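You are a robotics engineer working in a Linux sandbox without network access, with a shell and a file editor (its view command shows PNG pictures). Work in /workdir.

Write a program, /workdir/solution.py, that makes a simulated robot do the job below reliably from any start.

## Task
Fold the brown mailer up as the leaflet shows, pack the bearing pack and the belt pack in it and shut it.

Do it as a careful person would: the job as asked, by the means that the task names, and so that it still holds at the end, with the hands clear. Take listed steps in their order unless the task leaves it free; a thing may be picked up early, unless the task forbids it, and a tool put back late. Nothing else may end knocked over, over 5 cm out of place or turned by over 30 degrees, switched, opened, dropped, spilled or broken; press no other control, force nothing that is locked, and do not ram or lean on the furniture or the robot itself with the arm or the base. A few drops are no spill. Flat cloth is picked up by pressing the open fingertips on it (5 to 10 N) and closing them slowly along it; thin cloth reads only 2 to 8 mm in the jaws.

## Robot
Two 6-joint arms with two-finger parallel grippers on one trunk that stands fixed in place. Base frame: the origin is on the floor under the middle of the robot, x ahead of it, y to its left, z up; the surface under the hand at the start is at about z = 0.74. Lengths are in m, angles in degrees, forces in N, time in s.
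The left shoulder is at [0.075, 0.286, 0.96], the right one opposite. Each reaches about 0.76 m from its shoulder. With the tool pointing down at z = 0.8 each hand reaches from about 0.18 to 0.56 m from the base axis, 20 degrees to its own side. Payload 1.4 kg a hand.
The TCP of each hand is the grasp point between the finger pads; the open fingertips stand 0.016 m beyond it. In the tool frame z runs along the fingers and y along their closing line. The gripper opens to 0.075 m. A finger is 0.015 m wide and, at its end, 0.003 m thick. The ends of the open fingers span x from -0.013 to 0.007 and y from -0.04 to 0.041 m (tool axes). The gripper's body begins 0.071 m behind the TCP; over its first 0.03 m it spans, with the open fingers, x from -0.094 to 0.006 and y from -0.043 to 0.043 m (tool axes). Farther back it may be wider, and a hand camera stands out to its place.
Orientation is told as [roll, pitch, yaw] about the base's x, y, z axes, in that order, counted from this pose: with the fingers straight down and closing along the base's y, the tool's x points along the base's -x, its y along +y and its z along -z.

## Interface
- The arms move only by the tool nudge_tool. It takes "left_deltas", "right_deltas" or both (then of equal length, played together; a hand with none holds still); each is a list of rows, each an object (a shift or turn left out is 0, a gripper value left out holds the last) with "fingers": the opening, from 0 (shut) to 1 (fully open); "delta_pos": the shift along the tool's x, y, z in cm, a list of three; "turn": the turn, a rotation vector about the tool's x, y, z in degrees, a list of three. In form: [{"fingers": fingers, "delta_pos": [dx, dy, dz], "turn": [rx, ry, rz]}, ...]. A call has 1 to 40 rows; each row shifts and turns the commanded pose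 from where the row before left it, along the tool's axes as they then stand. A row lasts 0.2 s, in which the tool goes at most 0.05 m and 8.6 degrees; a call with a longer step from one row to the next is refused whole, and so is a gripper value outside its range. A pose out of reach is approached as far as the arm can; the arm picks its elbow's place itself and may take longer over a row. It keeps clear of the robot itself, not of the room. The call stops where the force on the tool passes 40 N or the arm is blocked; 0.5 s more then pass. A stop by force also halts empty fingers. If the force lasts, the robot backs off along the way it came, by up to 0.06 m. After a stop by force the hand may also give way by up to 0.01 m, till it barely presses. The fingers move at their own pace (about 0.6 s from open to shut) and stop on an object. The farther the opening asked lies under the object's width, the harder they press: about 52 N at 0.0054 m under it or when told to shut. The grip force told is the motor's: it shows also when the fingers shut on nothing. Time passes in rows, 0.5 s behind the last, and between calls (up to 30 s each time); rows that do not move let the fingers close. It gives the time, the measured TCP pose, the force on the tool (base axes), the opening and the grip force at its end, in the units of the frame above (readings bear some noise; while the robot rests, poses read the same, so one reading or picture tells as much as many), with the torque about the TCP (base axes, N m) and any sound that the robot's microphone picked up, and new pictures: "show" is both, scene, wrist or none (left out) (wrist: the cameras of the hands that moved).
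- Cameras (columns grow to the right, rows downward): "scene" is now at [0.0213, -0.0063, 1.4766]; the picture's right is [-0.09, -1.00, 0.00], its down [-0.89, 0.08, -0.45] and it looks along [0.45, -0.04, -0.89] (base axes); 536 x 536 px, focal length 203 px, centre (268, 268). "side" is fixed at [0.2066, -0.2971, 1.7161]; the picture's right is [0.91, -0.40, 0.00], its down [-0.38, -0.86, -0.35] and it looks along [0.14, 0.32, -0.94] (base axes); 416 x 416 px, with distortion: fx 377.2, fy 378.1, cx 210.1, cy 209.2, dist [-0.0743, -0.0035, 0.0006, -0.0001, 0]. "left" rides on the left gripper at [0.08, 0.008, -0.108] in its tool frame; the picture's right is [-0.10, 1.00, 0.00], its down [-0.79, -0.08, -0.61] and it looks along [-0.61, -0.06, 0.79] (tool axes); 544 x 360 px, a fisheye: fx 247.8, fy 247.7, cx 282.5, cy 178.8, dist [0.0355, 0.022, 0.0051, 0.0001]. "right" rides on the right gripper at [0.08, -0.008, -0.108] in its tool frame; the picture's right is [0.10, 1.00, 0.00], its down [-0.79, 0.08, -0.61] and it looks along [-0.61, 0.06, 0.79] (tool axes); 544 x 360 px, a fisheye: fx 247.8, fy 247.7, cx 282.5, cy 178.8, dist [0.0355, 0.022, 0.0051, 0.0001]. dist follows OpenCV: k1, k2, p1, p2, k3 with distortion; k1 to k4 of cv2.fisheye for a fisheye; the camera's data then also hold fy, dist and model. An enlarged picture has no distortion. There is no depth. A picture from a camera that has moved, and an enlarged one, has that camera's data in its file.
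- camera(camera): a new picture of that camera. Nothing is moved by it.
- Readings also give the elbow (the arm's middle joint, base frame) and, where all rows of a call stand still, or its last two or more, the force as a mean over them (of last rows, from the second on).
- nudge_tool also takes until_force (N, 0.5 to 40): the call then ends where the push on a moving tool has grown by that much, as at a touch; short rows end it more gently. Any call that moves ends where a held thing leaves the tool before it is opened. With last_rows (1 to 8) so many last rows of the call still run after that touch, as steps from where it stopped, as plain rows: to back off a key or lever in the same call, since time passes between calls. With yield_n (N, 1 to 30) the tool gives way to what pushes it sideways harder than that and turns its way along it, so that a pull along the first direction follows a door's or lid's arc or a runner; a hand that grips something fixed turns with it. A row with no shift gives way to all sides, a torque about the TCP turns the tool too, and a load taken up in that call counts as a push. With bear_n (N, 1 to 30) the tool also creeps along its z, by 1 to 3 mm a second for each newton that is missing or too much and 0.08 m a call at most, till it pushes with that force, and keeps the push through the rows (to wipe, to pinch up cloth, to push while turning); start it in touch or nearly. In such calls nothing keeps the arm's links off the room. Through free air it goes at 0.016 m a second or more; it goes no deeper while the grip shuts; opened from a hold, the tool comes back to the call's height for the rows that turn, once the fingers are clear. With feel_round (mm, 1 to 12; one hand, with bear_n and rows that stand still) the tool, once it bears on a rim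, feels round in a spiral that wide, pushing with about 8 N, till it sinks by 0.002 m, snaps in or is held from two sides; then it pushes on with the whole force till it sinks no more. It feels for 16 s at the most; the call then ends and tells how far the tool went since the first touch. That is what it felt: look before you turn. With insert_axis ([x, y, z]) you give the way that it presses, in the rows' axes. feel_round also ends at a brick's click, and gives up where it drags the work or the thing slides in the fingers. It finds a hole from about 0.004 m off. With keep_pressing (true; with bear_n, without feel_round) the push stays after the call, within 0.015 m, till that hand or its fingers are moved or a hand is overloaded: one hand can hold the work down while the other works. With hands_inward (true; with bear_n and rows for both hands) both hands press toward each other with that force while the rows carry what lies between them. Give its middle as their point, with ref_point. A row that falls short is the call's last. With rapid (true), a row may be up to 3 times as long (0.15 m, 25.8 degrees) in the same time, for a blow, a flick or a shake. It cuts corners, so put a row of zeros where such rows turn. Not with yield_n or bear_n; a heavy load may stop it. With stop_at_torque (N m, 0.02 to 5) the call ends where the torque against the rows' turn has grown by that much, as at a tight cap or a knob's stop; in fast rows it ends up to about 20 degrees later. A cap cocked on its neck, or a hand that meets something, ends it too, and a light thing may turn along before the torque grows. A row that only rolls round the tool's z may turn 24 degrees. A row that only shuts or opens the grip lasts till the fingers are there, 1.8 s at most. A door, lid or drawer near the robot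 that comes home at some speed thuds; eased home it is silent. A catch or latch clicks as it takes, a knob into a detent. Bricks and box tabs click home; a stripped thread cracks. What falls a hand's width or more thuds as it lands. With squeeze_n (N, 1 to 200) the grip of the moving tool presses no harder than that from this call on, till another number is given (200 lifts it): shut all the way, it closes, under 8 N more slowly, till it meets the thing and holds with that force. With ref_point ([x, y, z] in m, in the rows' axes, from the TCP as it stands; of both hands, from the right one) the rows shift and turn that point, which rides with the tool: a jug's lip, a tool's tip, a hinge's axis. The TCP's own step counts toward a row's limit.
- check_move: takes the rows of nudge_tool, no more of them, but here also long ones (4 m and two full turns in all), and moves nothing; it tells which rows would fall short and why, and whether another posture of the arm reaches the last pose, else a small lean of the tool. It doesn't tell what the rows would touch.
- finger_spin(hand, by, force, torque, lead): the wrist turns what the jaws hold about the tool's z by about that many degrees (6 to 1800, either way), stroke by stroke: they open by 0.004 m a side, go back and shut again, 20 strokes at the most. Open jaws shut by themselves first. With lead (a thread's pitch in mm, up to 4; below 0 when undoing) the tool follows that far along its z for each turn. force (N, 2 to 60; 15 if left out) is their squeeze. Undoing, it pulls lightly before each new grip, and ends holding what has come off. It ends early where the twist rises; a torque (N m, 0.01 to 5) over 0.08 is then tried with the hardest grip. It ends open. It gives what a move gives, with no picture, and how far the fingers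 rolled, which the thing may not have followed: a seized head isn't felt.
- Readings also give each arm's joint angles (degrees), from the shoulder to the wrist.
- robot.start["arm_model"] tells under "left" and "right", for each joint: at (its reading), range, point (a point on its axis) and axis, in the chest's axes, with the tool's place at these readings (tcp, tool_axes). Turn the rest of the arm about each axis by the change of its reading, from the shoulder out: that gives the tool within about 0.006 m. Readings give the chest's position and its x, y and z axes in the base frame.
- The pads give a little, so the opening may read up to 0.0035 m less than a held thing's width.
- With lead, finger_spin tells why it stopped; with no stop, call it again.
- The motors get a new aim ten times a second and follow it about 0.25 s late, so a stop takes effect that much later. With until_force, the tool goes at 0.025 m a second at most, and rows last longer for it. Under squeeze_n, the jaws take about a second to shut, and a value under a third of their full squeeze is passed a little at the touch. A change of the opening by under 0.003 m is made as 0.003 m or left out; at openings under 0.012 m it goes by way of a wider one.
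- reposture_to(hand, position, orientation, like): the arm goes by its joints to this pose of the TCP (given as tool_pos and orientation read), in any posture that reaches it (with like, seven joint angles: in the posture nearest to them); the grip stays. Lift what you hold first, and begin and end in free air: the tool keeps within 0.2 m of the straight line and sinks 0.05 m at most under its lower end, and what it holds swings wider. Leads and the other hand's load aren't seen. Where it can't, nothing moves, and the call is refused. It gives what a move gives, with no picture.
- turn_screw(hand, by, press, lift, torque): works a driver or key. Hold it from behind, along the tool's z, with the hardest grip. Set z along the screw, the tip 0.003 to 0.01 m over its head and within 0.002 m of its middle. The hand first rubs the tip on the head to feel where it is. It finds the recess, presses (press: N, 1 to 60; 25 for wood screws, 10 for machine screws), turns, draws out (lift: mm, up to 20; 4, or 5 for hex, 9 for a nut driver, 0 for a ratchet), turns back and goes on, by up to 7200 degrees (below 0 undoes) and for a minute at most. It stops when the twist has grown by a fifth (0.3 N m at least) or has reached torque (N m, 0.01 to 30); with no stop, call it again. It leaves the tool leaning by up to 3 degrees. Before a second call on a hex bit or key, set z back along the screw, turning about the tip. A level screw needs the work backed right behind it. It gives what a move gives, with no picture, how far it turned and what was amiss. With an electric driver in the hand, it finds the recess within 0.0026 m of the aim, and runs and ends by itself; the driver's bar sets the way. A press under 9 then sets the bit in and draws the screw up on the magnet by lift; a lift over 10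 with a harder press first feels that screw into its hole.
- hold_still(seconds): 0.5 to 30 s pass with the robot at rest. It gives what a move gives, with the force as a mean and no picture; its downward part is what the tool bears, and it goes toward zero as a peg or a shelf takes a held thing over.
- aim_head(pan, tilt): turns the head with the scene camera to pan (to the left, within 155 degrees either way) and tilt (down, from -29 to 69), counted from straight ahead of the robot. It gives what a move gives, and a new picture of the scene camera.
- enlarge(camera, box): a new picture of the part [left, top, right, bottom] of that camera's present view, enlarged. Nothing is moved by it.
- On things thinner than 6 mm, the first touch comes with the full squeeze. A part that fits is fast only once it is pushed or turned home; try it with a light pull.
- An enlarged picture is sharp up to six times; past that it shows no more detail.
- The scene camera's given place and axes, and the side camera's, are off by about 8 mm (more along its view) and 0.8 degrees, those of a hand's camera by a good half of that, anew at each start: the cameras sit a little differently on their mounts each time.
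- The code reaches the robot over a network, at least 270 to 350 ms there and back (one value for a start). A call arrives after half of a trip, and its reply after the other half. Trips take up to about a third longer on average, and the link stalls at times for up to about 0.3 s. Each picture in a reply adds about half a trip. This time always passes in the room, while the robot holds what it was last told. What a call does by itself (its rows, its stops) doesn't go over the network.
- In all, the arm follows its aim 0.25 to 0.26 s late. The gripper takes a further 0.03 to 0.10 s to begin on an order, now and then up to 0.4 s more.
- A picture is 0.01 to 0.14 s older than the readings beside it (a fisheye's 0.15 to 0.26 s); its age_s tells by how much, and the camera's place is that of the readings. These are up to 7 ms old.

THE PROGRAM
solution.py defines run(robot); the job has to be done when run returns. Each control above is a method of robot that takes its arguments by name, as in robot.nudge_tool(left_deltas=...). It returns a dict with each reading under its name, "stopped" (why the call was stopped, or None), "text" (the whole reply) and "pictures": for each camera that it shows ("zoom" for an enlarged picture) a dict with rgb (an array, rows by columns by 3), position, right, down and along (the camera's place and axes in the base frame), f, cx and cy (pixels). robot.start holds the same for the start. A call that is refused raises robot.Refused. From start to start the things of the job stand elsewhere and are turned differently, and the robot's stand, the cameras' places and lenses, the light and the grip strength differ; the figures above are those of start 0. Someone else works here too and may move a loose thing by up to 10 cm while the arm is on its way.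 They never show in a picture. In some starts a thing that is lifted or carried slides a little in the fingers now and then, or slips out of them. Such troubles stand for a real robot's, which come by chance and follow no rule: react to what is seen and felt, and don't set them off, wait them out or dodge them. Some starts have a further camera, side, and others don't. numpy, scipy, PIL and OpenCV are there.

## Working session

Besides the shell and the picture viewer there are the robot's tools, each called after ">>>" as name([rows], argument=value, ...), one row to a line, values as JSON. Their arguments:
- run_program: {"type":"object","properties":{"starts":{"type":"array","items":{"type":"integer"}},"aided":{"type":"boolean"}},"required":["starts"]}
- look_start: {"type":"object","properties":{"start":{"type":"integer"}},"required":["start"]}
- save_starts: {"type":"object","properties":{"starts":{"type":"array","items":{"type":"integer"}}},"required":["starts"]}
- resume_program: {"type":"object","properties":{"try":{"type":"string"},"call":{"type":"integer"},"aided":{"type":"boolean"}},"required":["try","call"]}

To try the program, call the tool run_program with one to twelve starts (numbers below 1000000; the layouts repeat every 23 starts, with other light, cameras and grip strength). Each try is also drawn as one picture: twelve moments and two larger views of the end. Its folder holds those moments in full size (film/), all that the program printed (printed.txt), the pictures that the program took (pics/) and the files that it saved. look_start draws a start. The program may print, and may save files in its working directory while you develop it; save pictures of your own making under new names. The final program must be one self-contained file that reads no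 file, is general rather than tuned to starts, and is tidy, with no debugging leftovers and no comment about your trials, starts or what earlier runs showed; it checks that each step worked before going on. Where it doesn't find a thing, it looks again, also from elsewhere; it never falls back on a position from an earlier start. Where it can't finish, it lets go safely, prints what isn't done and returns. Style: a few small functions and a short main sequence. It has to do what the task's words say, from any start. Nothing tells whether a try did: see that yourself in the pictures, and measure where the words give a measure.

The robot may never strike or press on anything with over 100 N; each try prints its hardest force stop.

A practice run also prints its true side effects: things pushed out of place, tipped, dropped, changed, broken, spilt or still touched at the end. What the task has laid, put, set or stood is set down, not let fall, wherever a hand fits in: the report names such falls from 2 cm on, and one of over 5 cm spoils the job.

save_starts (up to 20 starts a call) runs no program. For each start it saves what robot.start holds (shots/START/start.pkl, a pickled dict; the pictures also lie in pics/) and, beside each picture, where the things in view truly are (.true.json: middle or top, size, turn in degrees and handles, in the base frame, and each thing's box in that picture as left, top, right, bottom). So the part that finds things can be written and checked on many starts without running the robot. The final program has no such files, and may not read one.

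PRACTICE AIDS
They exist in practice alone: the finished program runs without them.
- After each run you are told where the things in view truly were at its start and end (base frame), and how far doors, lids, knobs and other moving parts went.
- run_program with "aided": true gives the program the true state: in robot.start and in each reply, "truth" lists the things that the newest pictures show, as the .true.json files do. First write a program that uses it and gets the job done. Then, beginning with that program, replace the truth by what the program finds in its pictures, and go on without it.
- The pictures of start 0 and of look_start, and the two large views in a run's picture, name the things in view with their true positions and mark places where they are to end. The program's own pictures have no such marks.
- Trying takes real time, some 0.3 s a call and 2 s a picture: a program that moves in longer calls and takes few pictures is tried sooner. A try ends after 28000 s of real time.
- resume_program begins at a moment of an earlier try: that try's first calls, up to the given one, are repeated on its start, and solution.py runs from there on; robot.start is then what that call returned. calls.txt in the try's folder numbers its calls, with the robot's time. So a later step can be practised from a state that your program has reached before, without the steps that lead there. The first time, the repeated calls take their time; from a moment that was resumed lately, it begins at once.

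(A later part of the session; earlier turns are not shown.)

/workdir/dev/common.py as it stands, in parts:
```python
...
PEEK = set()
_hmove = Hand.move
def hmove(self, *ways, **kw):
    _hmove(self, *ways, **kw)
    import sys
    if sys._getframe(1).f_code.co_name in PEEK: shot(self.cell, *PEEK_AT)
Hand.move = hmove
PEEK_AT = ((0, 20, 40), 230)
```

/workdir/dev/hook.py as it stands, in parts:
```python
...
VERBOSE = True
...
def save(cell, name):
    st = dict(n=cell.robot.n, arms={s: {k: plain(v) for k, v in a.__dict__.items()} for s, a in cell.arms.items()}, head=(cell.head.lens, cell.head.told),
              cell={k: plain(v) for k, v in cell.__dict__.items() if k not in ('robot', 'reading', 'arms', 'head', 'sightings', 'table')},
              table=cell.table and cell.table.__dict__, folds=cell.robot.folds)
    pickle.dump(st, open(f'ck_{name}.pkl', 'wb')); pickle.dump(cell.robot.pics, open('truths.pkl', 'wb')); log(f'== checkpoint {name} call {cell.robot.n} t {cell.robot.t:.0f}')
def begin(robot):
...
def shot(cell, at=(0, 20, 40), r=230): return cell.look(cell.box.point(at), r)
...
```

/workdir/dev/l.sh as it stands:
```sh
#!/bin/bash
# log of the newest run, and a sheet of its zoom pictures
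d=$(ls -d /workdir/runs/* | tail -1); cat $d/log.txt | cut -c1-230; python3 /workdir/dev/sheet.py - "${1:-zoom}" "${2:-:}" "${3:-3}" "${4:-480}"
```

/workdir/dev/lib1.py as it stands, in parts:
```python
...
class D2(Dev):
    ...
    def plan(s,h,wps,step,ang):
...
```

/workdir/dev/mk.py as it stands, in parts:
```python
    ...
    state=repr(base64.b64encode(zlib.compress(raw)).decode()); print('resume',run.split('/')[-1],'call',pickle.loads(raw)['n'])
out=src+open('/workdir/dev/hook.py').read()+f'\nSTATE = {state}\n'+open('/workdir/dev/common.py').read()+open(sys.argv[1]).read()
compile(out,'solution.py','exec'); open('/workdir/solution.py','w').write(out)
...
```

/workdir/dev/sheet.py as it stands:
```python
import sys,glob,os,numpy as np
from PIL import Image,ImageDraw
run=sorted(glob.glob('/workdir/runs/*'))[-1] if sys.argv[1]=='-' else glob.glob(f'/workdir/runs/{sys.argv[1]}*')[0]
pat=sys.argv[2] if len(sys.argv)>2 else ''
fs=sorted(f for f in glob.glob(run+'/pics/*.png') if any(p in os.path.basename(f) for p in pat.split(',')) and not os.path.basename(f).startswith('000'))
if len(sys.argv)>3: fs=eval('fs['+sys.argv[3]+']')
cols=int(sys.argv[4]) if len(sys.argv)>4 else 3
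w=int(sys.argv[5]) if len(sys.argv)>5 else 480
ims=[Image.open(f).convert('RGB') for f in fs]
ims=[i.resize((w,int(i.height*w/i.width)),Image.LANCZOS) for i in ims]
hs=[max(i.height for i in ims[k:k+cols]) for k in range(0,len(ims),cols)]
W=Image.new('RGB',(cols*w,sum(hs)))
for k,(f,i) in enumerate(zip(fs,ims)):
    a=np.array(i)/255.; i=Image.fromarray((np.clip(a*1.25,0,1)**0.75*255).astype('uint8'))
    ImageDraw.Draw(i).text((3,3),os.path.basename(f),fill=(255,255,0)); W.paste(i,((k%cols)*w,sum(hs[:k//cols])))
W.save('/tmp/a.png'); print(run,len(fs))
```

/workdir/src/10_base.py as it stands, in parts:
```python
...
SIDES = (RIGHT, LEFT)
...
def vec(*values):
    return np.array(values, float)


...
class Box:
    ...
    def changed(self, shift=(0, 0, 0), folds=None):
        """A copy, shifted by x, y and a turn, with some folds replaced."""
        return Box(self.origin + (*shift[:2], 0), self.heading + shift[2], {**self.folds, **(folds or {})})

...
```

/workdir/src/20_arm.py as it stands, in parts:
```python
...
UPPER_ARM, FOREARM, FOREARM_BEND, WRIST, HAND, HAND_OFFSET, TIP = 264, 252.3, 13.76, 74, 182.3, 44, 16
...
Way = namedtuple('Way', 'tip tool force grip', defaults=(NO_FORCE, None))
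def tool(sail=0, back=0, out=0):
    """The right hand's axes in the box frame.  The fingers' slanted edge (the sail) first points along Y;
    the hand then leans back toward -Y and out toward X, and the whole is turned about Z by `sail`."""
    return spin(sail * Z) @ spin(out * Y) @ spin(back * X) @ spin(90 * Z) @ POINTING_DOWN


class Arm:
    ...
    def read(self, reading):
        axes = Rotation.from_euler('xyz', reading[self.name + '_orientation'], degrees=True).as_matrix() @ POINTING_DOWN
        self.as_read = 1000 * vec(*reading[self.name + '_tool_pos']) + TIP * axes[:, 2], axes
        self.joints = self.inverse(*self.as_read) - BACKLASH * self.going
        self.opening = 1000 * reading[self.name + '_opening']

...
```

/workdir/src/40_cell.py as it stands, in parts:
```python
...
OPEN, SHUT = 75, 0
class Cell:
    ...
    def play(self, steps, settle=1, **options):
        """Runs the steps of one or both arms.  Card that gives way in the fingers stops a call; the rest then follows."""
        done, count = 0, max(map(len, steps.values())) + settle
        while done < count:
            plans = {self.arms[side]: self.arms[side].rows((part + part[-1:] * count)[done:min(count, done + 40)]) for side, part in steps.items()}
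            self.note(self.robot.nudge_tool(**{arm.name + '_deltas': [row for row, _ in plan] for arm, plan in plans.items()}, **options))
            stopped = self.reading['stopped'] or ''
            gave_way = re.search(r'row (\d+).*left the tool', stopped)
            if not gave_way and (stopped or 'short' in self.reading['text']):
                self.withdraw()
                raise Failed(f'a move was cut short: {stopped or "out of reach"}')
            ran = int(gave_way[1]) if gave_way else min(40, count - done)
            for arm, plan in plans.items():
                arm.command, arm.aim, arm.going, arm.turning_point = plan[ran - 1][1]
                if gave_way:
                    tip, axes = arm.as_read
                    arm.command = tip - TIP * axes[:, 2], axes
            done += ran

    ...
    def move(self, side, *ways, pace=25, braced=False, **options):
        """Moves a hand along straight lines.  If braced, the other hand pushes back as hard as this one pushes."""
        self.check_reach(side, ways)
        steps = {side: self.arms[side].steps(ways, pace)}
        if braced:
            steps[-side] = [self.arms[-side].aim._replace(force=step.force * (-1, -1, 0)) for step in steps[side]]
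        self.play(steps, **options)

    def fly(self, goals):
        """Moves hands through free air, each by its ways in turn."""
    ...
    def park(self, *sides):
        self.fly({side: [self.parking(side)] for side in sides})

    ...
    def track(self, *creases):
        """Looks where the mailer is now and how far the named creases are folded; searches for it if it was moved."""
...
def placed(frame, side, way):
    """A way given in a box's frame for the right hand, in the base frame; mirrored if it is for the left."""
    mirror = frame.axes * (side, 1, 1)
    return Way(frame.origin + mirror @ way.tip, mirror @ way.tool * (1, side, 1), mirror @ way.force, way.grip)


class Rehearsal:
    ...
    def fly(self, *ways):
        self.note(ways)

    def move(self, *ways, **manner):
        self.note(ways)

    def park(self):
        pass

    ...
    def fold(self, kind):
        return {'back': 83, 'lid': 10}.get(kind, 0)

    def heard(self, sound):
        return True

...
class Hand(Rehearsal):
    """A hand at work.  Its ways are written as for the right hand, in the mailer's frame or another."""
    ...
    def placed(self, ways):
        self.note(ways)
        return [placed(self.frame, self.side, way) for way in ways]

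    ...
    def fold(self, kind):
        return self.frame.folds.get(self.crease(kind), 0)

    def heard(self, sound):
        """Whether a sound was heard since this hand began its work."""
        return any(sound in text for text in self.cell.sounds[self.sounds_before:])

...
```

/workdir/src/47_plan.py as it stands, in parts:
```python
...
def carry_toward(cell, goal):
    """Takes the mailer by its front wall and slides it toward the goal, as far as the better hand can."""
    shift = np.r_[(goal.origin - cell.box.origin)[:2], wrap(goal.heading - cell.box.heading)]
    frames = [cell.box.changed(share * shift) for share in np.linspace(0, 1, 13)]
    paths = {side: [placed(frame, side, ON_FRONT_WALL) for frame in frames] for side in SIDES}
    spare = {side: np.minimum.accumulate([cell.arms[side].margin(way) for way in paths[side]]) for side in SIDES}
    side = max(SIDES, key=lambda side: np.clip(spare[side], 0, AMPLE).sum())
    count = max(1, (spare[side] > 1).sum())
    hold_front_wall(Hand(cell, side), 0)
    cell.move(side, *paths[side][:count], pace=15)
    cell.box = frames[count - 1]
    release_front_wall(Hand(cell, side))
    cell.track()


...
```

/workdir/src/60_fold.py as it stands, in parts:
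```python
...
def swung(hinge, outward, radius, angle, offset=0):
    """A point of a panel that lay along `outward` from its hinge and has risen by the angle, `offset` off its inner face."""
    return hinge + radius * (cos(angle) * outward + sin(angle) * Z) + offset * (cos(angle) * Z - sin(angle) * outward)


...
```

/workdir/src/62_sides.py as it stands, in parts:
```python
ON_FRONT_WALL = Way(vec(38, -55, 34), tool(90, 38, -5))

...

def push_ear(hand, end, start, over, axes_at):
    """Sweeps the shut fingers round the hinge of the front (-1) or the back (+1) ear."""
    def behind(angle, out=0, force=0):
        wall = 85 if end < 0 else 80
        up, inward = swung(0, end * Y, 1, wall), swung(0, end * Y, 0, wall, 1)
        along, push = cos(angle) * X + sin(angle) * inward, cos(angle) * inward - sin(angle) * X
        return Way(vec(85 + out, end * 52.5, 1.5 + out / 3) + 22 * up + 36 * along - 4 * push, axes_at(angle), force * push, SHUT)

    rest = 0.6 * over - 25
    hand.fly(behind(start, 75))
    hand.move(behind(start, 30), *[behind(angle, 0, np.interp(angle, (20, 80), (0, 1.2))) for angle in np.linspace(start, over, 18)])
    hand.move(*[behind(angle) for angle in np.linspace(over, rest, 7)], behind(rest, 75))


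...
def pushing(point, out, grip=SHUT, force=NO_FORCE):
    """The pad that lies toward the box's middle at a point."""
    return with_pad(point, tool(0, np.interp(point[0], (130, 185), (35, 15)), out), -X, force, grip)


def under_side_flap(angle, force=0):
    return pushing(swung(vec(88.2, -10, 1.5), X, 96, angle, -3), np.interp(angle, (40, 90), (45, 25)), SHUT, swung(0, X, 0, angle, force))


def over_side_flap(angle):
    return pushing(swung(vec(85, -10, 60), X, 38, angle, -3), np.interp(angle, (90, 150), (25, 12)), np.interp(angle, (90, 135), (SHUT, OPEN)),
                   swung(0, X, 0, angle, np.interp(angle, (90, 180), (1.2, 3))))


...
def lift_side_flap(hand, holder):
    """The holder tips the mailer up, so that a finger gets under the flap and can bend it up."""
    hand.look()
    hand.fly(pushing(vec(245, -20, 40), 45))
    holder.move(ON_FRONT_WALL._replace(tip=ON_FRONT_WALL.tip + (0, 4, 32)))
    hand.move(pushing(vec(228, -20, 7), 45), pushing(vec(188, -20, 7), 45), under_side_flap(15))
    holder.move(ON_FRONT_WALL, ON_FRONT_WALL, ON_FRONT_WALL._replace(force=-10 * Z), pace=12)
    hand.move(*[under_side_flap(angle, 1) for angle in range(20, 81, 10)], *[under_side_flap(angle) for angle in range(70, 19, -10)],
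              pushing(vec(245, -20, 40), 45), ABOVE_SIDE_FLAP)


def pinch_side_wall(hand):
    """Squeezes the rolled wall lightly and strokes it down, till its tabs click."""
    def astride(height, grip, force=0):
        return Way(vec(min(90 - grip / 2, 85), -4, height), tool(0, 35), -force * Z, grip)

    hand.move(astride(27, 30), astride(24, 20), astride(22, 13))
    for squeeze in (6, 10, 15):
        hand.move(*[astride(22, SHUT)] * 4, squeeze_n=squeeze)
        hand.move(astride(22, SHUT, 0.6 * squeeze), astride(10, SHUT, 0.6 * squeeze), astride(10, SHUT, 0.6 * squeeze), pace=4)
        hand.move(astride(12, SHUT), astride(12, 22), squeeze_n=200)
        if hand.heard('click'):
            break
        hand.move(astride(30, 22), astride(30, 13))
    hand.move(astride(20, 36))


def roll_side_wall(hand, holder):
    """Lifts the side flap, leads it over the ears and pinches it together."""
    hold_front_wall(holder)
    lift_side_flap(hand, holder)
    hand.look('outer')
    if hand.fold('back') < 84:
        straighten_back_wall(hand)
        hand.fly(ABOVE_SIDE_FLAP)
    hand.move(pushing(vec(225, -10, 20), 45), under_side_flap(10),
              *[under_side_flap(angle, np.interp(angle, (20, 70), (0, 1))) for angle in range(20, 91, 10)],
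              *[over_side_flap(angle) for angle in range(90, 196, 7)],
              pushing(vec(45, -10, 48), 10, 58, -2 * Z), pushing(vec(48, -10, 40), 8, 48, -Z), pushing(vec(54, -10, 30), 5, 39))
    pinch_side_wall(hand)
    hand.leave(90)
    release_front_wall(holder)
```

```bash
cd /workdir; dev/l.sh zoom -16: 4 400
```

```text
205 550s l aim [-83.  -4.  22.] err [-0.5 -4.7  3.5] F [-1. -6. 13.] o 18.4 g 44
  [206] TRUE [0.38, 0.071, 0.741] 0.0 tilt 0 back=85 front=85 backEL=90 backER=80 frontEL=90 frontER=84 innerL=80 outerL=90 rimL=84
207 552s l aim [-85.  -4.  22.] err [ 1.6 -4.2  3.9] F [-0. -4. 13.] o 19.2 g 10
  [208] TRUE back=85
209 555s l aim [-85.  -4.  10.] err [ 2.8 -1.3  4.1] F [ 1. -3. 12.] o 21.6 g 7
  [210] TRUE back=85
211 558s l aim [-79.  -4.  12.] err [-1.9 -1.3  1.8] F [-4. -5.  3.] o 22.4 
  [212] TRUE [0.38, 0.071, 0.742] 0.0 tilt 0 back=85 innerL=89 outerL=89 rimL=78
213 560s l aim [-83.  -4.  30.] err [-4.4 -6.3 -5.1] F [ 5.  5. -5.] o 12.4 
  [214] TRUE [0.379, 0.072, 0.747] 0.0 tilt 7 back=84 front=92 innerL=106 outerR=2 rimL=70
215 562s l aim [-85.  -4.  22.] err [-3.6 -6.   1. ] F [ 1. -1.  7.] o 8.8 g 23
  [216] TRUE [0.379, 0.072, 0.747] 0.0 tilt 6 back=84 innerL=111
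217 565s l aim [-85.  -4.  10.] err [-1.9 -3.5  7.1] F [-2. -5. 24.] o 8.8 g 23
  [218] TRUE [0.38, 0.072, 0.741] 0.0 tilt 0 back=84 front=85 innerL=108 rimL=72
219 568s l aim [-79.  -4.  12.] err [-2.  -2.3 -0.3] F [-4. -3.  2.] o 22.0 
  [220] TRUE [0.38, 0.072, 0.742] 0.0 tilt 0 back=84 innerL=105 rimL=74
221 570s l aim [-83.  -4.  30.] err [-4.  -1.6 -3.3] F [ 3.  4. -4.] o 12.8 
  [222] TRUE [0.38, 0.072, 0.743] 0.0 tilt 2 back=84 front=86 innerL=102 rimL=77
223 572s l aim [-85.  -4.  22.] err [-3.5 -1.4  2.4] F [ 2. -1.  6.] o 9.2 g 18
  [224] TRUE [0.38, 0.072, 0.742] 0.0 tilt 1 back=84
  !! 225 None ['heard: click, click']
225 575s l aim [-85.  -4.  10.] err [-2.7 -0.7  6.3] F [-1. -5. 22.] o 9.2 g 19
  [226] TRUE [0.38, 0.072, 0.741] 0.0 tilt 0 back=87 front=85 innerL=100 rimL=81
227 578s l aim [-79.  -4.  12.] err [-2.6 -1.8  1.1] F [-5. -3.  2.] o 21.6 
  [228] TRUE [0.38, 0.072, 0.743] 0.0 tilt 2 back=88 front=87
229 580s l aim [-72.  -4.  20.] err [-3.5 -1.5 -2.7] F [-1.  0. -6.] o 35.6 
  [230] TRUE [0.38, 0.072, 0.744] 0.0 tilt 3 back=88
231 582s l aim [-72. -56.  94.] err [-4.4  1.9  0.2] F [ 1.  5. -0.] o 35.6 
233 588s r aim [ 50. -63.  94.] err [3.4 4.9 0.5] F [-0. -1. -4.] o 36.0 
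  [235] TRUE [0.378, 0.073, 0.741] 0.0 tilt 0 front=90 lid=13
  seen [379.9  66.8 740.3] -0.2 front=89 innerL=94 rimL=15
== checkpoint j8 call 235 t 592
-- roll a side wall in roll_side_wall 1 5
== checkpoint pre7 call 235 t 592
236 598s l aim [-50. -63.  94.] err [-3.7 -4.3 -2.8] F [-1.  1.  3.] o 47.6 
237 601s l aim [-38. -55.  34.] err [-4.9 -5.3 -3.6] F [-3. -4.  1.] o 2.4 g 52
238 602s l aim [-38. -55.  34.] err [-6.2 -7.8 -5.9] F [-2.  2. 14.] o 2.4 g 52
  [239] TRUE [0.373, 0.072, 0.744] 0.0 tilt 3 back=89
  seen [374.5  65.9 740.3] -0.1 innerL=83
240 608s r aim [245. -20.  40.] err [-0.2 -0.6  0.2] F [0. 1. 4.] o 0.0 
241 609s l aim [-39. -46.  66.] err [-4.4  1.8  1.3] F [ 2.  1. -4.] o 2.4 g 52
  [242] TRUE [0.385, 0.07, 0.783] 1.0 tilt 5 back=89
243 612s r aim [182. -10.  23.] err [ 4.3 -5.4 -2.8] F [ 3. -2. -5.] o 0.0 
  [244] TRUE [0.387, 0.079, 0.781] 2.0 tilt 5 back=89 innerR=2 outerR=5 rimR=3
245 615s l aim [-39. -50.  34.] err [-8.8 -2.1 -7.1] F [-1.  3. 15.] o 2.4 g 52
  [246] TRUE [0.383, 0.078, 0.746] 3.0 tilt 5 back=89 innerR=7 outerR=12 rimR=8
247 623s r aim [225. -10. 115.] err [ 4.5 -0.9 -1.4] F [ 1. -1. -4.] o 0.0 
  [248] TRUE [0.383, 0.077, 0.745] 3.0 tilt 4 back=88 front=88 innerR=1 rimR=1
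  [249] TRUE back=88
  seen [385.1  71.5 740.3] 2.2 innerL=54 outerR=29
250 635s r aim [ 73. -10.  28.] err [-11.6   7.4   8.6] F [ 4. -5.  4.] o 39.2 
  !! 251 stopped in row 5 (right hand): the held thing left the tool; the commanded pose is now the measured one ['stopped in row 5 (right hand): the held thing left the tool; the commanded pose is now the measured one']
251 638s r aim [84. -4. 22.] err [-12.5   4.7   7.8] F [ 0. -1.  0.] o 12.0 g 7
  [252] TRUE [0.386, 0.09, 0.742] 5.0 tilt 1 front=86 backER=90 frontER=90 innerR=124 outerR=90 rimR=49
253 640s r aim [85. -4. 22.] err [-13.9   5.    8.6] F [-7.  4.  0.] o 11.2 g 4
  [254] TRUE rimR=52
255 643s r aim [85. -4. 10.] err [-11.8   3.2  15.4] F [-0. -4. 15.] o 8.4 g 26
  [256] TRUE [0.386, 0.089, 0.742] 5.0 tilt 0 innerR=120 rimR=59
257 645s r aim [79. -4. 12.] err [-8.3  1.5  2.4] F [ 7. -4.  3.] o 21.6 
  [258] TRUE rimR=50
259 647s r aim [84. -4. 30.] err [-2.7 -2.9 -8.6] F [-8.  5. -6.] o 13.2 
  [260] TRUE [0.381, 0.079, 0.746] 3.0 tilt 2 innerR=123 rimR=52
261 650s r aim [85. -4. 22.] err [-4.2 -3.9 -3.7] F [-4. -0.  2.] o 9.6 g 7
  [262] TRUE [0.382, 0.08, 0.745] 3.0 tilt 2 innerR=121 rimR=58
263 652s r aim [85. -4. 10.] err [-6.4 -7.8 -0.6] F [-2. -1. 11.] o 9.6 g 7
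  [264] TRUE [0.379, 0.083, 0.742] 3.0 tilt 0 innerR=119 rimR=61
265 655s r aim [79. -4. 12.] err [-8.3 -3.7  2.9] F [ 6. -4.  3.] o 21.6 
  [266] TRUE [0.38, 0.083, 0.742] 3.0 tilt 1 back=88 innerR=116 rimR=50
267 657s r aim [84. -4. 30.] err [ 1.6 -3.3 -7.4] F [-6.  5. -5.] o 12.0 
  [268] TRUE [0.379, 0.076, 0.747] 3.0 tilt 2 innerR=122 rimR=54
269 659s r aim [85. -4. 22.] err [-2.2 -2.6 -4. ] F [-1. -1.  2.] o 8.8 g 28
  [270] TRUE [0.381, 0.079, 0.746] 3.0 tilt 2 front=88 rimR=58
271 662s r aim [85. -4. 10.] err [-5.2 -5.7  1.3] F [-1. -1. 18.] o 8.8 g 27
  [272] TRUE [0.377, 0.082, 0.742] 4.0 tilt 0 innerR=120 rimR=60
273 665s r aim [79. -4. 12.] err [-7.3 -3.  -0.7] F [ 6. -4.  2.] o 22.0 
  [274] TRUE [0.378, 0.082, 0.742] 3.0 tilt 1 back=88 innerR=115 rimR=51
275 667s r aim [84. -4. 30.] err [  2.5  -4.1 -11.6] F [-7.  6. -6.] o 12.4 
  [276] TRUE [0.376, 0.074, 0.746] 2.0 tilt 2 innerR=122 rimR=54
277 669s r aim [72. -4. 20.] err [-4.5  0.5 -1.9] F [ 5. -3.  3.] o 36.0 
  [278] TRUE [0.38, 0.081, 0.744] 3.0 tilt 2 back=88 innerR=104 outerR=87 rimR=46
279 672s r aim [ 72. -56.  94.] err [ 2.7 -1.6 -1.9] F [-5.  4. -2.] o 36.4 
281 679s l aim [-48. -66.  94.] err [ 9.1 29.7 35.7] F [ 2. -0. -4.] o 36.4 
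  [283] TRUE [0.388, 0.074, 0.741] 2.0 tilt 0 front=90 innerR=70 rimR=34
  seen [390.3  68.  740.3] 1.8 frontER=68 backER=62 innerL=45 outerR=50 rimR=45 innerR=61
== checkpoint j7 call 283 t 683
/workdir/runs/061_start0 16
```

```bash
cd /workdir
python3 - <<'EOF'
p='src/62_sides.py'; s=open(p).read()
a=s.index('def pinch_side_wall'); b=s.index('def roll_side_wall')
s=s[:a]+'''def pinch_side_wall(hand):
    """Holds the rolled wall ever more tightly and strokes it down, till its tabs click."""
    def astride(height, grip, force=0):
        return Way(vec(min(90 - grip / 2, 85), -4, height), tool(0, 35), -force * Z, grip)

    hand.move(astride(27, 30))
    for grip in (13, 11.5, 10, 8.5, 7):
        hand.move(astride(31, 22), astride(32, grip), astride(32, grip))
        hand.move(astride(28, grip, 4), astride(10, grip, 8), astride(10, grip, 8), pace=5)
        hand.move(astride(14, grip), astride(14, 26))
        if hand.heard('click'):
            break
    hand.move(astride(20, 36))


'''+s[b:]
open(p,'w').write(s)
EOF
cat > dev/x.py <<'EOF'
_pinch = pinch_side_wall
def pinch_side_wall(hand):
    if isinstance(hand, Hand):
        save(hand.cell, 'worst'); global VERBOSE; VERBOSE = True; shot(hand.cell, (60, 0, 40), 110)
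    _pinch(hand)
def run(robot):
    global VERBOSE, PEEK_AT; VERBOSE = False; PEEK_AT = ((60, 0, 40), 110)
    cell = begin(robot); cell.box = cell.box.changed(folds={('rim', -1): 81, ('inner', -1): 99})
    PEEK.add('pinch_side_wall'); PEEK.add('lift_side_flap')
    roll_side_wall(Hand(cell, 1), Hand(cell, -1))
EOF
python3 dev/mk.py dev/x.py 061 pre7
```

```text
resume 061_start0 call 235
dry run: worst margin 5 ('right', array([ 72., -43.,  75.])) lowest body [25, 'right', array([188., -20.,   7.])]
```

>>> resume_program(try="061_start0", call=235, aided=true)

```text
start 0: the program ran to its end; ended at 695 s after 57 calls; force stops 0; side effects: none; picture: runs/062_start0/film.png
truly, at the start (base frame, m): brown mailer middle [0.391, -0.078, 0.741], turned -73.0 degrees; bearing pack middle [0.341, 0.198, 0.748], turned -30.0 degrees; brown mailer inside top [0.395, -0.077, 0.743], turned -73.0 degrees; belt pack middle [0.318, -0.303, 0.748], turned -83.0 degrees; brown mailer right front ear middle [0.347, -0.205, 0.741], turned to -0.0 degrees (shut 90.0, open 0.0); brown mailer left front ear middle [0.283, 0.001, 0.741], turned to -0.0 degrees (shut 90.0, open 0.0); brown mailer left inner wall middle [0.337, 0.095, 0.741], turned to 0.0 degrees (shut 90.0, open 0.0); brown mailer left wall top middle [0.347, 0.065, 0.741], turned to 0.0 degrees (shut 90.0, open 0.0); brown mailer right outer wall middle [0.426, -0.19, 0.741], turned to -0.0 degrees (shut 90.0, open 0.0); brown mailer right wall top middle [0.436, -0.221, 0.741], turned to 0.0 degrees (shut 90.0, open 0.0); brown mailer left outer wall middle [0.356, 0.034, 0.741], turned to -0.0 degrees (shut 90.0, open 0.0); brown mailer front wall middle [0.314, -0.102, 0.741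], turned to 0.0 degrees (shut 90.0, open 0.0); brown mailer right inner wall middle [0.445, -0.252, 0.741], turned to 0.0 degrees (shut 90.0, open 0.0); brown mailer left back ear middle [0.436, 0.049, 0.741], turned to 0.0 degrees (shut 90.0, open 0.0); brown mailer right back ear middle [0.5, -0.157, 0.741], turned to 0.0 degrees (shut 90.0, open 0.0); brown mailer back wall middle [0.469, -0.054, 0.741], turned to -0.0 degrees (shut 90.0, open 0.0)
truly, at the end (base frame, m): brown mailer middle [0.379, 0.06, 0.741], turned -89.0 degrees; bearing pack middle [0.301, 0.347, 0.748], turned 11.0 degrees; brown mailer inside top [0.383, 0.06, 0.743], turned -89.0 degrees; belt pack middle [0.671, -0.308, 0.748], turned -1.0 degrees; brown mailer left lid wing middle [0.422, 0.159, 0.85], turned to 0.1 degrees (shut 90.0, open 0.0); brown mailer left wall top middle [0.378, 0.145, 0.8], turned to 80.9 degrees (shut 90.0, open 0.0); brown mailer left front ear middle [0.349, 0.144, 0.769], turned to 89.5 degrees (shut 90.0, open 0.0); brown mailer left outer wall middle [0.378, 0.148, 0.771], turned to 89.6 degrees (shut 90.0, open 0.0); brown mailer left inner wall middle [0.378, 0.141, 0.772], turned to 98.3 degrees (shut 90.0, open 0.0); silicone sock middle [0.323, 0.498, 0.75], turned -90.0 degrees; brown mailer tuck flap middle [0.41, 0.061, 0.924], turned to 0.5 degrees (shut 90.0, open 0.0); brown mailer front wall middle [0.327, 0.059, 0.77], turned to 90.9 degrees (shut 90.0, open 0.0); brown mailer lid middle [0.424, 0.061, 0.85], turned to 12.5 degrees (shut 90.0, open 0.0); brown mailer right wall top middle [0.382, -0.066, 0.79], turned to 33.1 degrees (shut 90.0, open 0.0); brown mailer right inner wall middle [0.382, -0.04, 0.804], turned to 72.9 degrees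 (shut 90.0, open 0.0); brown mailer right lid wing middle [0.427, -0.037, 0.85], turned to -1.1 degrees (shut 90.0, open 0.0)
truly, parts that move: brown mailer right front ear turns from 90 (shut) to 0 (open) degrees: -0 at the start, -0 to 90 on the way, 87 at the end; brown mailer left front ear turns from 90 (shut) to 0 (open) degrees: -0 at the start, -0 to 90.4 on the way, 89.5 at the end; brown mailer left inner wall turns from 90 (shut) to 0 (open) degrees: 0 at the start, 0 to 110.7 on the way, 98.3 at the end; brown mailer left wall top turns from 90 (shut) to 0 (open) degrees: 0 at the start, 0 to 95 on the way, 80.9 at the end; brown mailer right outer wall turns from 90 (shut) to 0 (open) degrees: -0 at the start, -0 to 90.5 on the way, 51.6 at the end; brown mailer right wall top turns from 90 (shut) to 0 (open) degrees: 0 at the start, -0.6 to 60.2 on the way, 33.1 at the end; brown mailer left outer wall turns from 90 (shut) to 0 (open) degrees: -0 at the start, -0 to 90.4 on the way, 89.6 at the end; brown mailer front wall turns from 90 (shut) to 0 (open) degrees: 0 at the start, 0 to 91.5 on the way, 90.9 at the end
```

```bash
cd /workdir; dev/l.sh zoom -17:-9 4 400 | tail -n +8
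```

```text
  seen [385.   73.4 740.3] 2.4 outerR=29
== checkpoint worst call 250 t 633
  [251] TRUE [0.385, 0.091, 0.742] 6.0 tilt 1 back=88 front=86 backER=89 frontER=89 innerR=116 outerR=86 rimR=23
252 636s r aim [75. -4. 27.] err [-8.5  2.5  4. ] F [ 5. -5.  4.] o 29.6 
  [253] TRUE [0.385, 0.091, 0.743] 5.0 tilt 1 back=88 innerR=130 outerR=89
254 639s r aim [84. -4. 32.] err [-9.6  1.9 -0.3] F [-8.  3. -3.] o 13.6 g 7
  [255] TRUE [0.385, 0.089, 0.743] 5.0 tilt 2 back=88 innerR=126 rimR=44
  !! 256 stopped in row 1 (right hand): the held thing left the tool; the commanded pose is now the measured one ['stopped in row 1 (right hand): the held thing left the tool; the commanded pose is now the measured one']
257 643s r aim [84. -4. 10.] err [-6.8 -4.8 -2.7] F [-2. -0. 12.] o 11.6 
  [258] TRUE [0.382, 0.086, 0.742] 4.0 tilt 0 back=88 innerR=121 rimR=56
259 645s r aim [77. -4. 14.] err [-7.1 -2.9 -0.1] F [ 6. -5.  3.] o 25.6 
  [260] TRUE [0.382, 0.086, 0.742] 4.0 tilt 1 back=88 innerR=119 rimR=44
  !! 261 stopped in row 4 (right hand): the held thing left the tool; the commanded pose is now the measured one ['stopped in row 4 (right hand): the held thing left the tool; the commanded pose is now the measured one']
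261 648s r aim [84. -4. 32.] err [ 0.2 -4.5 -7.1] F [-1. -1.  1.] o 12.0 g 8
  [262] TRUE [0.38, 0.078, 0.747] 3.0 tilt 2 back=88 innerR=123 rimR=52
  !! 263 stopped in row 7 (right hand): the held thing left the tool; the commanded pose is now the measured one ['stopped in row 7 (right hand): the held thing left the tool; the commanded pose is now the measured one']
263 652s r aim [84. -4. 10.] err [-5.9 -9.1 -2.5] F [ 0. -1.  4.] o 11.6 
  [264] TRUE [0.375, 0.083, 0.742] 3.0 tilt 0 back=88 innerR=121 rimR=56
265 654s r aim [77. -4. 14.] err [-4.7 -2.7 -0.2] F [ 6. -4.  2.] o 25.6 
  [266] TRUE [0.376, 0.083, 0.742] 4.0 tilt 1 back=88 innerR=118 rimR=45
267 656s r aim [85. -4. 32.] err [ 3.3 -3.2 -9.9] F [-8.  5. -5.] o 10.4 g 6
  [268] TRUE [0.375, 0.074, 0.748] 3.0 tilt 2 back=88 front=88 innerR=122 rimR=56
  !! 269 stopped in row 1 (right hand): the held thing left the tool; the commanded pose is now the measured one ['stopped in row 1 (right hand): the held thing left the tool; the commanded pose is now the measured one']
270 660s r aim [85. -4. 10.] err [ -2.1 -10.1  -3.2] F [-1. -2. 17.] o 9.6 
  [271] TRUE [0.37, 0.08, 0.742] 3.0 tilt 0 back=88 innerR=119 rimR=60
272 663s r aim [77. -4. 14.] err [ 0.3 -2.4 -2.6] F [ 6. -4.  2.] o 25.6 
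  [273] TRUE [0.373, 0.08, 0.743] 3.0 tilt 1 back=88 innerR=116 rimR=50
274 666s r aim [85. -4. 32.] err [  7.2  -3.6 -11.8] F [-8.  6. -6.] o 8.4 g 44
  [275] TRUE [0.372, 0.071, 0.748] 2.0 tilt 2 back=88 innerR=122 rimR=58
  !! 276 stopped in row 1 (right hand): the held thing left the tool; the commanded pose is now the measured one ['stopped in row 1 (right hand): the held thing left the tool; the commanded pose is now the measured one']
277 670s r aim [85. -4. 10.] err [ 0.1 -8.8 -2.7] F [-1. -3. 15.] o 8.4 g 44
  [278] TRUE [0.368, 0.077, 0.742] 3.0 tilt 0 back=88
279 672s r aim [77. -4. 14.] err [ 1.6 -3.1  0.9] F [ 6. -5.  3.] o 25.6 
  [280] TRUE [0.372, 0.076, 0.744] 3.0 tilt 1 back=88 innerR=115 rimR=48
281 675s r aim [85. -4. 32.] err [ 8.7 -3.8 -9.7] F [-7.  5. -6.] o 8.4 g 33
  [282] TRUE [0.37, 0.069, 0.749] 2.0 tilt 2 back=88 innerR=122 rimR=58
283 678s r aim [85. -4. 10.] err [ 1.3 -9.6 -2.3] F [-1. -3. 16.] o 8.4 g 33
  [284] TRUE [0.366, 0.077, 0.742] 3.0 tilt 1 back=88
285 680s r aim [77. -4. 14.] err [ 0.3 -4.3  0.2] F [ 6. -5.  2.] o 25.6 
  [286] TRUE [0.37, 0.076, 0.744] 3.0 tilt 0 back=88 innerR=114 rimR=48
287 682s r aim [72. -4. 20.] err [ 3.1 -3.9 -1.9] F [ 2. -0. -4.] o 35.6 
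  [288] TRUE [0.37, 0.075, 0.744] 3.0 tilt 0 back=88 innerR=106 outerR=88 rimR=44
289 684s r aim [ 72. -56.  94.] err [ 1.1 -0.5 -2.3] F [-3.  3. -1.] o 35.6 
291 690s l aim [-46. -66.  94.] err [16.3 24.6 41.5] F [ 2. -1. -3.] o 36.4 
/workdir/runs/062_start0 8
```

```bash
cd /workdir; ls runs/062_start0/pics/*zoom.png | tail -26 | head -12 | xargs -n1 basename | tr '\n' ' '; python3 dev/sheet.py 062 zoom -21:-15 3 520; grep -n "rimR\|rimL" runs/045*/log.txt runs/057*/log.txt | cut -c1-170 | tail -12
```

```text
295_zoom.png 299_zoom.png 303_zoom.png 305_zoom.png 307_zoom.png 309_zoom.png 310_zoom.png 312_zoom.png 314_zoom.png 316_zoom.png 320_zoom.png 322_zoom.png /workdir/runs/062_start0 6
runs/045_start0/log.txt:18:  [196] TRUE [0.432, 0.012, 0.741] 17.0 tilt 0 rimL=63 innerL=55 frontEL=89 outerL=86 frontER=78 front=87 backEL=88 back=66 backER=-5
runs/045_start0/log.txt:20:  [198] TRUE [0.432, 0.012, 0.741] 17.0 tilt 0 innerL=78 rimL=58 frontEL=89 outerL=88 frontER=78 backEL=88 front=87 back=66 backER=-5
runs/045_start0/log.txt:22:  [200] TRUE [0.432, 0.012, 0.742] 17.0 tilt 0 innerL=117 outerL=90 frontEL=90 rimL=50 frontER=78 backEL=89 front=87 back=66 backER=-5
runs/045_start0/log.txt:24:  [202] TRUE [0.432, 0.012, 0.741] 17.0 tilt 0 innerL=100 rimL=42 outerL=88 frontEL=89 frontER=78 backEL=89 front=87 back=67 backER=-5
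runs/045_start0/log.txt:29:  [207] TRUE [0.432, 0.013, 0.741] 17.0 tilt 0 rimL=34 innerL=62 outerL=47 frontEL=89 backEL=75 frontER=78 front=81
runs/057_start0/log.txt:2:  seen [382.4  69.1 740.3] 360.6 back=73 innerL=9 rimL=-11
runs/057_start0/log.txt:6:  seen [382.3  68.9 740.3] 360.8 back=73 rimR=3
runs/057_start0/log.txt:8:  seen [382.5  68.8 740.3] 360.6 rimR=-4 frontEL=88 backEL=84
runs/057_start0/log.txt:24:  seen [389.2  59.3 740.3] 357.8 back=89 innerL=4 rimL=-1 outerL=28
runs/057_start0/log.txt:28:  [204] TRUE [0.389, 0.065, 0.741] -2.0 tilt 0 back=73 backEL=91 frontEL=89 innerL=84 outerL=89 rimL=56 wingL=10
runs/057_start0/log.txt:31:  [206] TRUE back=73 backEL=89 innerL=102 rimL=50
runs/057_start0/log.txt:33:  [208] TRUE back=74 innerL=112 rimL=47
```

View /tmp/a.png

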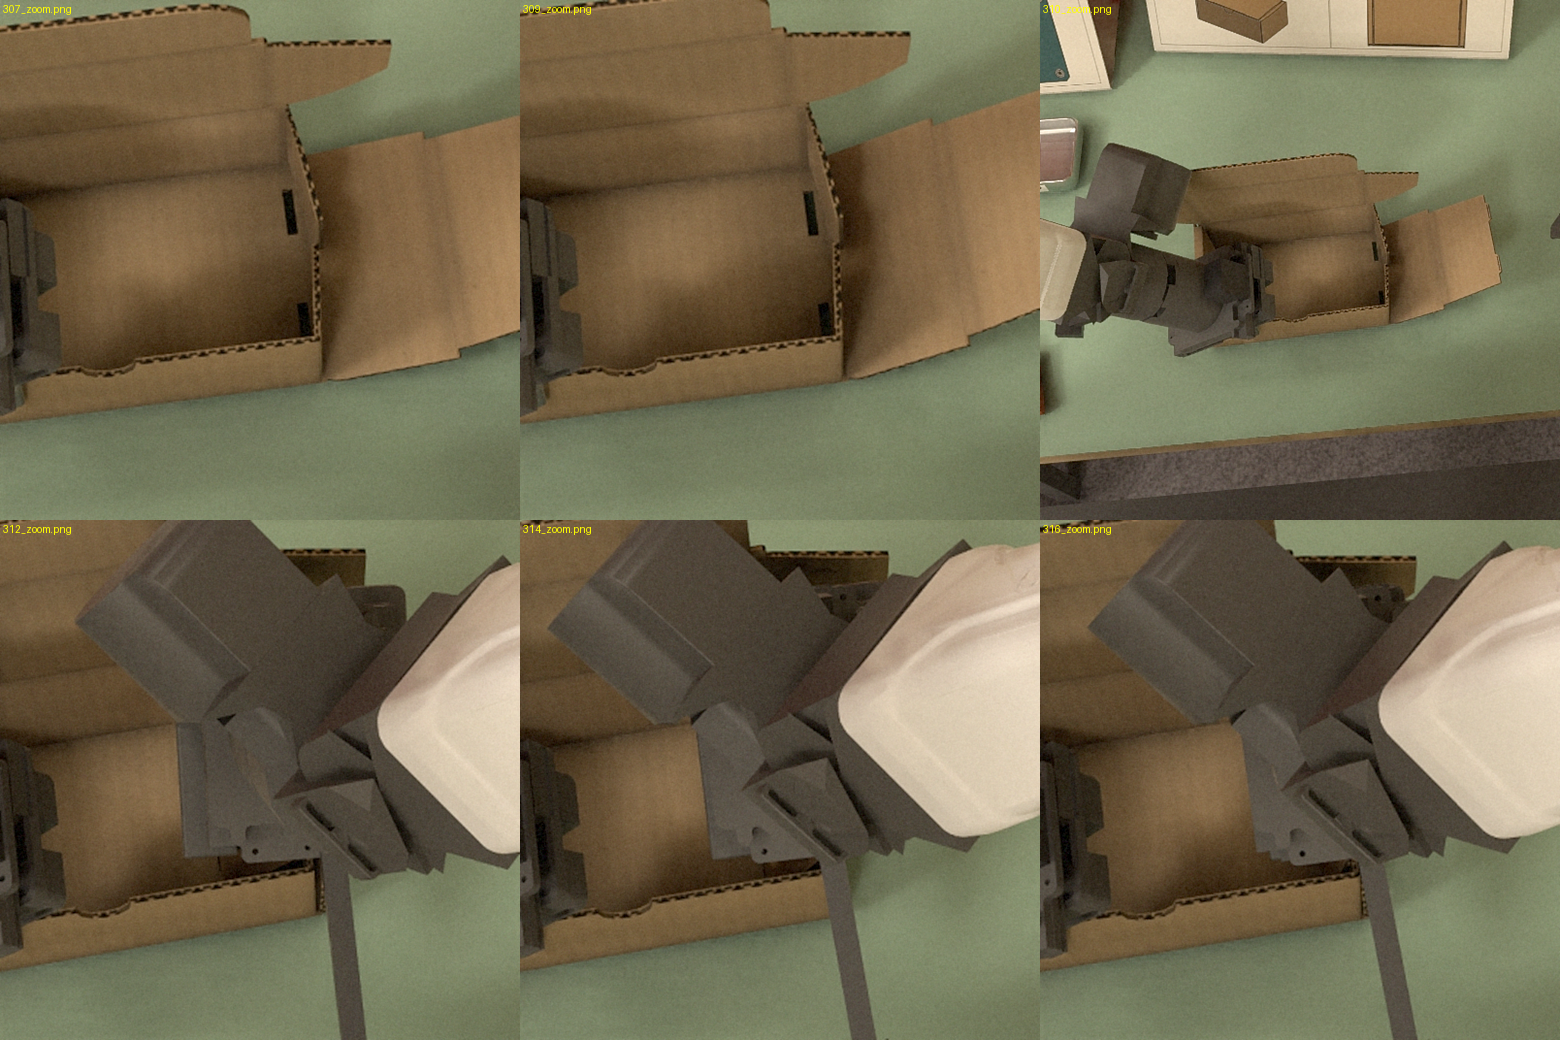

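```bash
cd /workdir; python3 - <<'EOF'
p='src/40_cell.py'; s=open(p).read()
old=s[s.index("            for arm, plan in plans.items():\n                arm.command"):s.index("            done += ran")]
new='''            for arm, plan in plans.items():
                arm.command, arm.aim, arm.going, arm.turning_point = plan[ran - 1][1]
            for side, arm in self.arms.items() if gave_way else ():
                tip, axes = arm.as_read
                arm.command, steps = (tip - TIP * axes[:, 2], axes), {side: [arm.aim], **steps}
'''
s=s.replace(old,new)
open(p,'w').write(s)
p='src/62_sides.py'; s=open(p).read()
a=s.index('ON_FRONT_WALL = '); b=s.index('def push_ear')
s=s[:a]+'''def on_front_wall(hand, shift=(0, 0, 0), grip=None, force=0):
    angle = max(hand.fold('front'), 85)
    return Way(swung(vec(38, -52.5, 1.5), -Y, 33, angle) + shift, tool(90, 38, angle - 88), -force * Z, grip)


def hold_front_wall(holder, force=10):
    holder.fly(on_front_wall(holder, (12, -8, 60), 48))
    holder.move(on_front_wall(holder, -3 * Y), on_front_wall(holder), on_front_wall(holder, grip=SHUT))
    holder.move(on_front_wall(holder, force=force))


def release_front_wall(holder):
    holder.move(on_front_wall(holder), on_front_wall(holder, grip=36), on_front_wall(holder, (12, -8, 60)))
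    holder.park()


'''+s[b:]
s=s.replace("holder.move(ON_FRONT_WALL._replace(tip=ON_FRONT_WALL.tip + (0, 4, 32)))","holder.move(on_front_wall(holder, 32 * Z))")
s=s.replace("holder.move(ON_FRONT_WALL, ON_FRONT_WALL, ON_FRONT_WALL._replace(force=-10 * Z), pace=12)","holder.move(*[on_front_wall(holder, force=force) for force in (0, 0, 10)], pace=12)")
s=s.replace('''    return pushing(swung(vec(85, -10, 60), X, 38, angle, -3), np.interp(angle, (90, 150), (25, 12)), np.interp(angle, (90, 135), (SHUT, OPEN)),
                   swung(0, X, 0, angle, np.interp(angle, (90, 180), (1.2, 3))))''','''    return pushing(swung(vec(88, -10, 60), X, np.interp(angle, (90, 180), (26, 46)), angle, -3), np.interp(angle, (90, 150), (25, 12)),
                   np.interp(angle, (90, 135), (SHUT, OPEN)), swung(0, X, 0, angle, np.interp(angle, (90, 110), (1.5, 3))))''')
s=s.replace('''              *[under_side_flap(angle, np.interp(angle, (20, 70), (0, 1))) for angle in range(20, 91, 10)],
              *[over_side_flap(angle) for angle in range(90, 196, 7)],
              pushing(vec(45, -10, 48), 10, 58, -2 * Z), pushing(vec(48, -10, 40), 8, 48, -Z), pushing(vec(54, -10, 30), 5, 39))''','''              *[under_side_flap(angle, np.interp(angle, (20, 70), (0, 1))) for angle in range(20, 81, 10)],
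              *[over_side_flap(angle) for angle in range(90, 196, 7)],
              pushing(vec(45, -10, 44), 10, 58, -2 * Z), pushing(vec(48, -10, 38), 8, 48, -Z), pushing(vec(54, -10, 30), 5, 39), braced=True)''')
s=s.replace("swung(vec(88.2, -10, 1.5), X, 96, angle, -3)","swung(vec(88.2, -10, 1.5), X, np.interp(angle, (40, 90), (96, 84)), angle, -3)")
open(p,'w').write(s)
p='src/47_plan.py'; s=open(p).read()
s=s.replace("paths = {side: [placed(frame, side, ON_FRONT_WALL) for frame in frames] for side in SIDES}","paths = {side: [placed(frame, side, on_front_wall(Hand(cell, side))) for frame in frames] for side in SIDES}")
open(p,'w').write(s)
p='dev/common.py'; s=open(p).read()
s=s.replace('''    _hmove(self, *ways, **kw)
    import sys
    if sys._getframe(1).f_code.co_name in PEEK: shot(self.cell, *PEEK_AT)''','''    import sys
    name = sys._getframe(1).f_code.co_name; n = SPLIT.get(name, 99)
    for i in range(0, len(ways), n):
        _hmove(self, *ways[i:i + n], **kw)
        if name in PEEK or name in SPLIT: shot(self.cell, *PEEK_AT)
SPLIT = {}''')
open(p,'w').write(s)
EOF
cat > dev/x.py <<'EOF'
_pinch = pinch_side_wall
def pinch_side_wall(hand):
    if isinstance(hand, Hand): save(hand.cell, 'rolled')
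    _pinch(hand)
_lift = lift_side_flap
def lift_side_flap(hand, holder):
    _lift(hand, holder)
    if isinstance(hand, Hand):
        save(hand.cell, 'lifted'); global VERBOSE; VERBOSE = True
def run(robot):
    global VERBOSE, PEEK_AT; VERBOSE = False; PEEK_AT = ((60, 0, 40), 130)
    cell = begin(robot); cell.box = cell.box.changed(folds={('rim', -1): 81, ('inner', -1): 99})
    PEEK.add('pinch_side_wall'); SPLIT['roll_side_wall'] = 3
    roll_side_wall(Hand(cell, 1), Hand(cell, -1))
    cell.box = cell.box.changed(folds=JOBS[7].folds); cell.track(); save(cell, 'j7')
EOF
python3 dev/mk.py dev/x.py 061 pre7
```

```text
resume 061_start0 call 235
dry run: worst margin 5 ('right', array([ 72., -43.,  75.])) lowest body [25, 'right', array([188., -20.,   7.])]
```

>>> resume_program(try="061_start0", call=235, aided=true)

```text
start 0: the program ran to its end; ended at 700 s after 69 calls; force stops 0; side effects: none; picture: runs/063_start0/film.png
truly, at the start (base frame, m): brown mailer middle [0.391, -0.078, 0.741], turned -73.0 degrees; bearing pack middle [0.341, 0.198, 0.748], turned -30.0 degrees; brown mailer inside top [0.395, -0.077, 0.743], turned -73.0 degrees; belt pack middle [0.318, -0.303, 0.748], turned -83.0 degrees; brown mailer right front ear middle [0.347, -0.205, 0.741], turned to -0.0 degrees (shut 90.0, open 0.0); brown mailer left front ear middle [0.283, 0.001, 0.741], turned to -0.0 degrees (shut 90.0, open 0.0); brown mailer left inner wall middle [0.337, 0.095, 0.741], turned to 0.0 degrees (shut 90.0, open 0.0); brown mailer left wall top middle [0.347, 0.065, 0.741], turned to 0.0 degrees (shut 90.0, open 0.0); brown mailer right outer wall middle [0.426, -0.19, 0.741], turned to -0.0 degrees (shut 90.0, open 0.0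); brown mailer right wall top middle [0.436, -0.221, 0.741], turned to 0.0 degrees (shut 90.0, open 0.0); brown mailer left outer wall middle [0.356, 0.034, 0.741], turned to -0.0 degrees (shut 90.0, open 0.0); brown mailer front wall middle [0.314, -0.102, 0.741], turned to 0.0 degrees (shut 90.0, open 0.0); brown mailer right inner wall middle [0.445, -0.252, 0.741], turned to 0.0 degrees (shut 90.0, open 0.0); brown mailer left back ear middle [0.436, 0.049, 0.741], turned to 0.0 degrees (shut 90.0, open 0.0); brown mailer right back ear middle [0.5, -0.157, 0.741], turned to 0.0 degrees (shut 90.0, open 0.0); brown mailer back wall middle [0.469, -0.054, 0.741], turned to -0.0 degrees (shut 90.0, open 0.0)
truly, at the end (base frame, m): brown mailer middle [0.38, 0.074, 0.741], turned -90.0 degrees; bearing pack middle [0.301, 0.347, 0.748], turned 11.0 degrees; brown mailer inside top [0.384, 0.074, 0.743], turned -90.0 degrees; belt pack middle [0.671, -0.308, 0.748], turned -1.0 degrees; brown mailer left lid wing middle [0.423, 0.172, 0.85], turned to 0.1 degrees (shut 90.0, open 0.0); brown mailer left wall top middle [0.38, 0.159, 0.8], turned to 80.8 degrees (shut 90.0, open 0.0); brown mailer left outer wall middle [0.38, 0.162, 0.771], turned to 89.6 degrees (shut 90.0, open 0.0); brown mailer left inner wall middle [0.38, 0.155, 0.772], turned to 98.4 degrees (shut 90.0, open 0.0); silicone sock middle [0.323, 0.498, 0.75], turned -90.0 degrees; brown mailer tuck flap middle [0.409, 0.074, 0.924], turned to 0.4 degrees (shut 90.0, open 0.0); brown mailer front wall middle [0.328, 0.074, 0.77], turned to 90.3 degrees (shut 90.0, open 0.0); brown mailer lid middle [0.424, 0.074, 0.85], turned to 11.6 degrees (shut 90.0, open 0.0); brown mailer right wall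 top middle [0.381, -0.069, 0.748], turned to 152.5 degrees (shut 90.0, open 0.0); brown mailer back wall middle [0.433, 0.074, 0.771], turned to 89.2 degrees (shut 90.0, open 0.0); brown mailer right lid wing middle [0.425, -0.024, 0.85], turned to -1.1 degrees (shut 90.0, open 0.0); brown mailer right outer wall middle [0.381, -0.043, 0.744], turned to 5.3 degrees (shut 90.0, open 0.0)
truly, parts that move: brown mailer right front ear turns from 90 (shut) to 0 (open) degrees: -0 at the start, -0 to 170.9 on the way, 114.9 at the end; brown mailer left front ear turns from 90 (shut) to 0 (open) degrees: -0 at the start, -0 to -0 on the way, -0 at the end; brown mailer left inner wall turns from 90 (shut) to 0 (open) degrees: 0 at the start, 0 to 98.5 on the way, 98.4 at the end; brown mailer left wall top turns from 90 (shut) to 0 (open) degrees: 0 at the start, 0 to 80.8 on the way, 80.8 at the end; brown mailer right outer wall turns from 90 (shut) to 0 (open) degrees: -0 at the start, -0 to 58.7 on the way, 5.3 at the end; brown mailer right wall top turns from 90 (shut) to 0 (open) degrees: 0 at the start, -0.6 to 154 on the way, 152.5 at the end; brown mailer left outer wall turns from 90 (shut) to 0 (open) degrees: -0 at the start, -0 to 89.6 on the way, 89.6 at the end; brown mailer front wall turns from 90 (shut) to 0 (open) degrees: 0 at the start, 0 to 91.3 on the way, 90.3 at the end
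```

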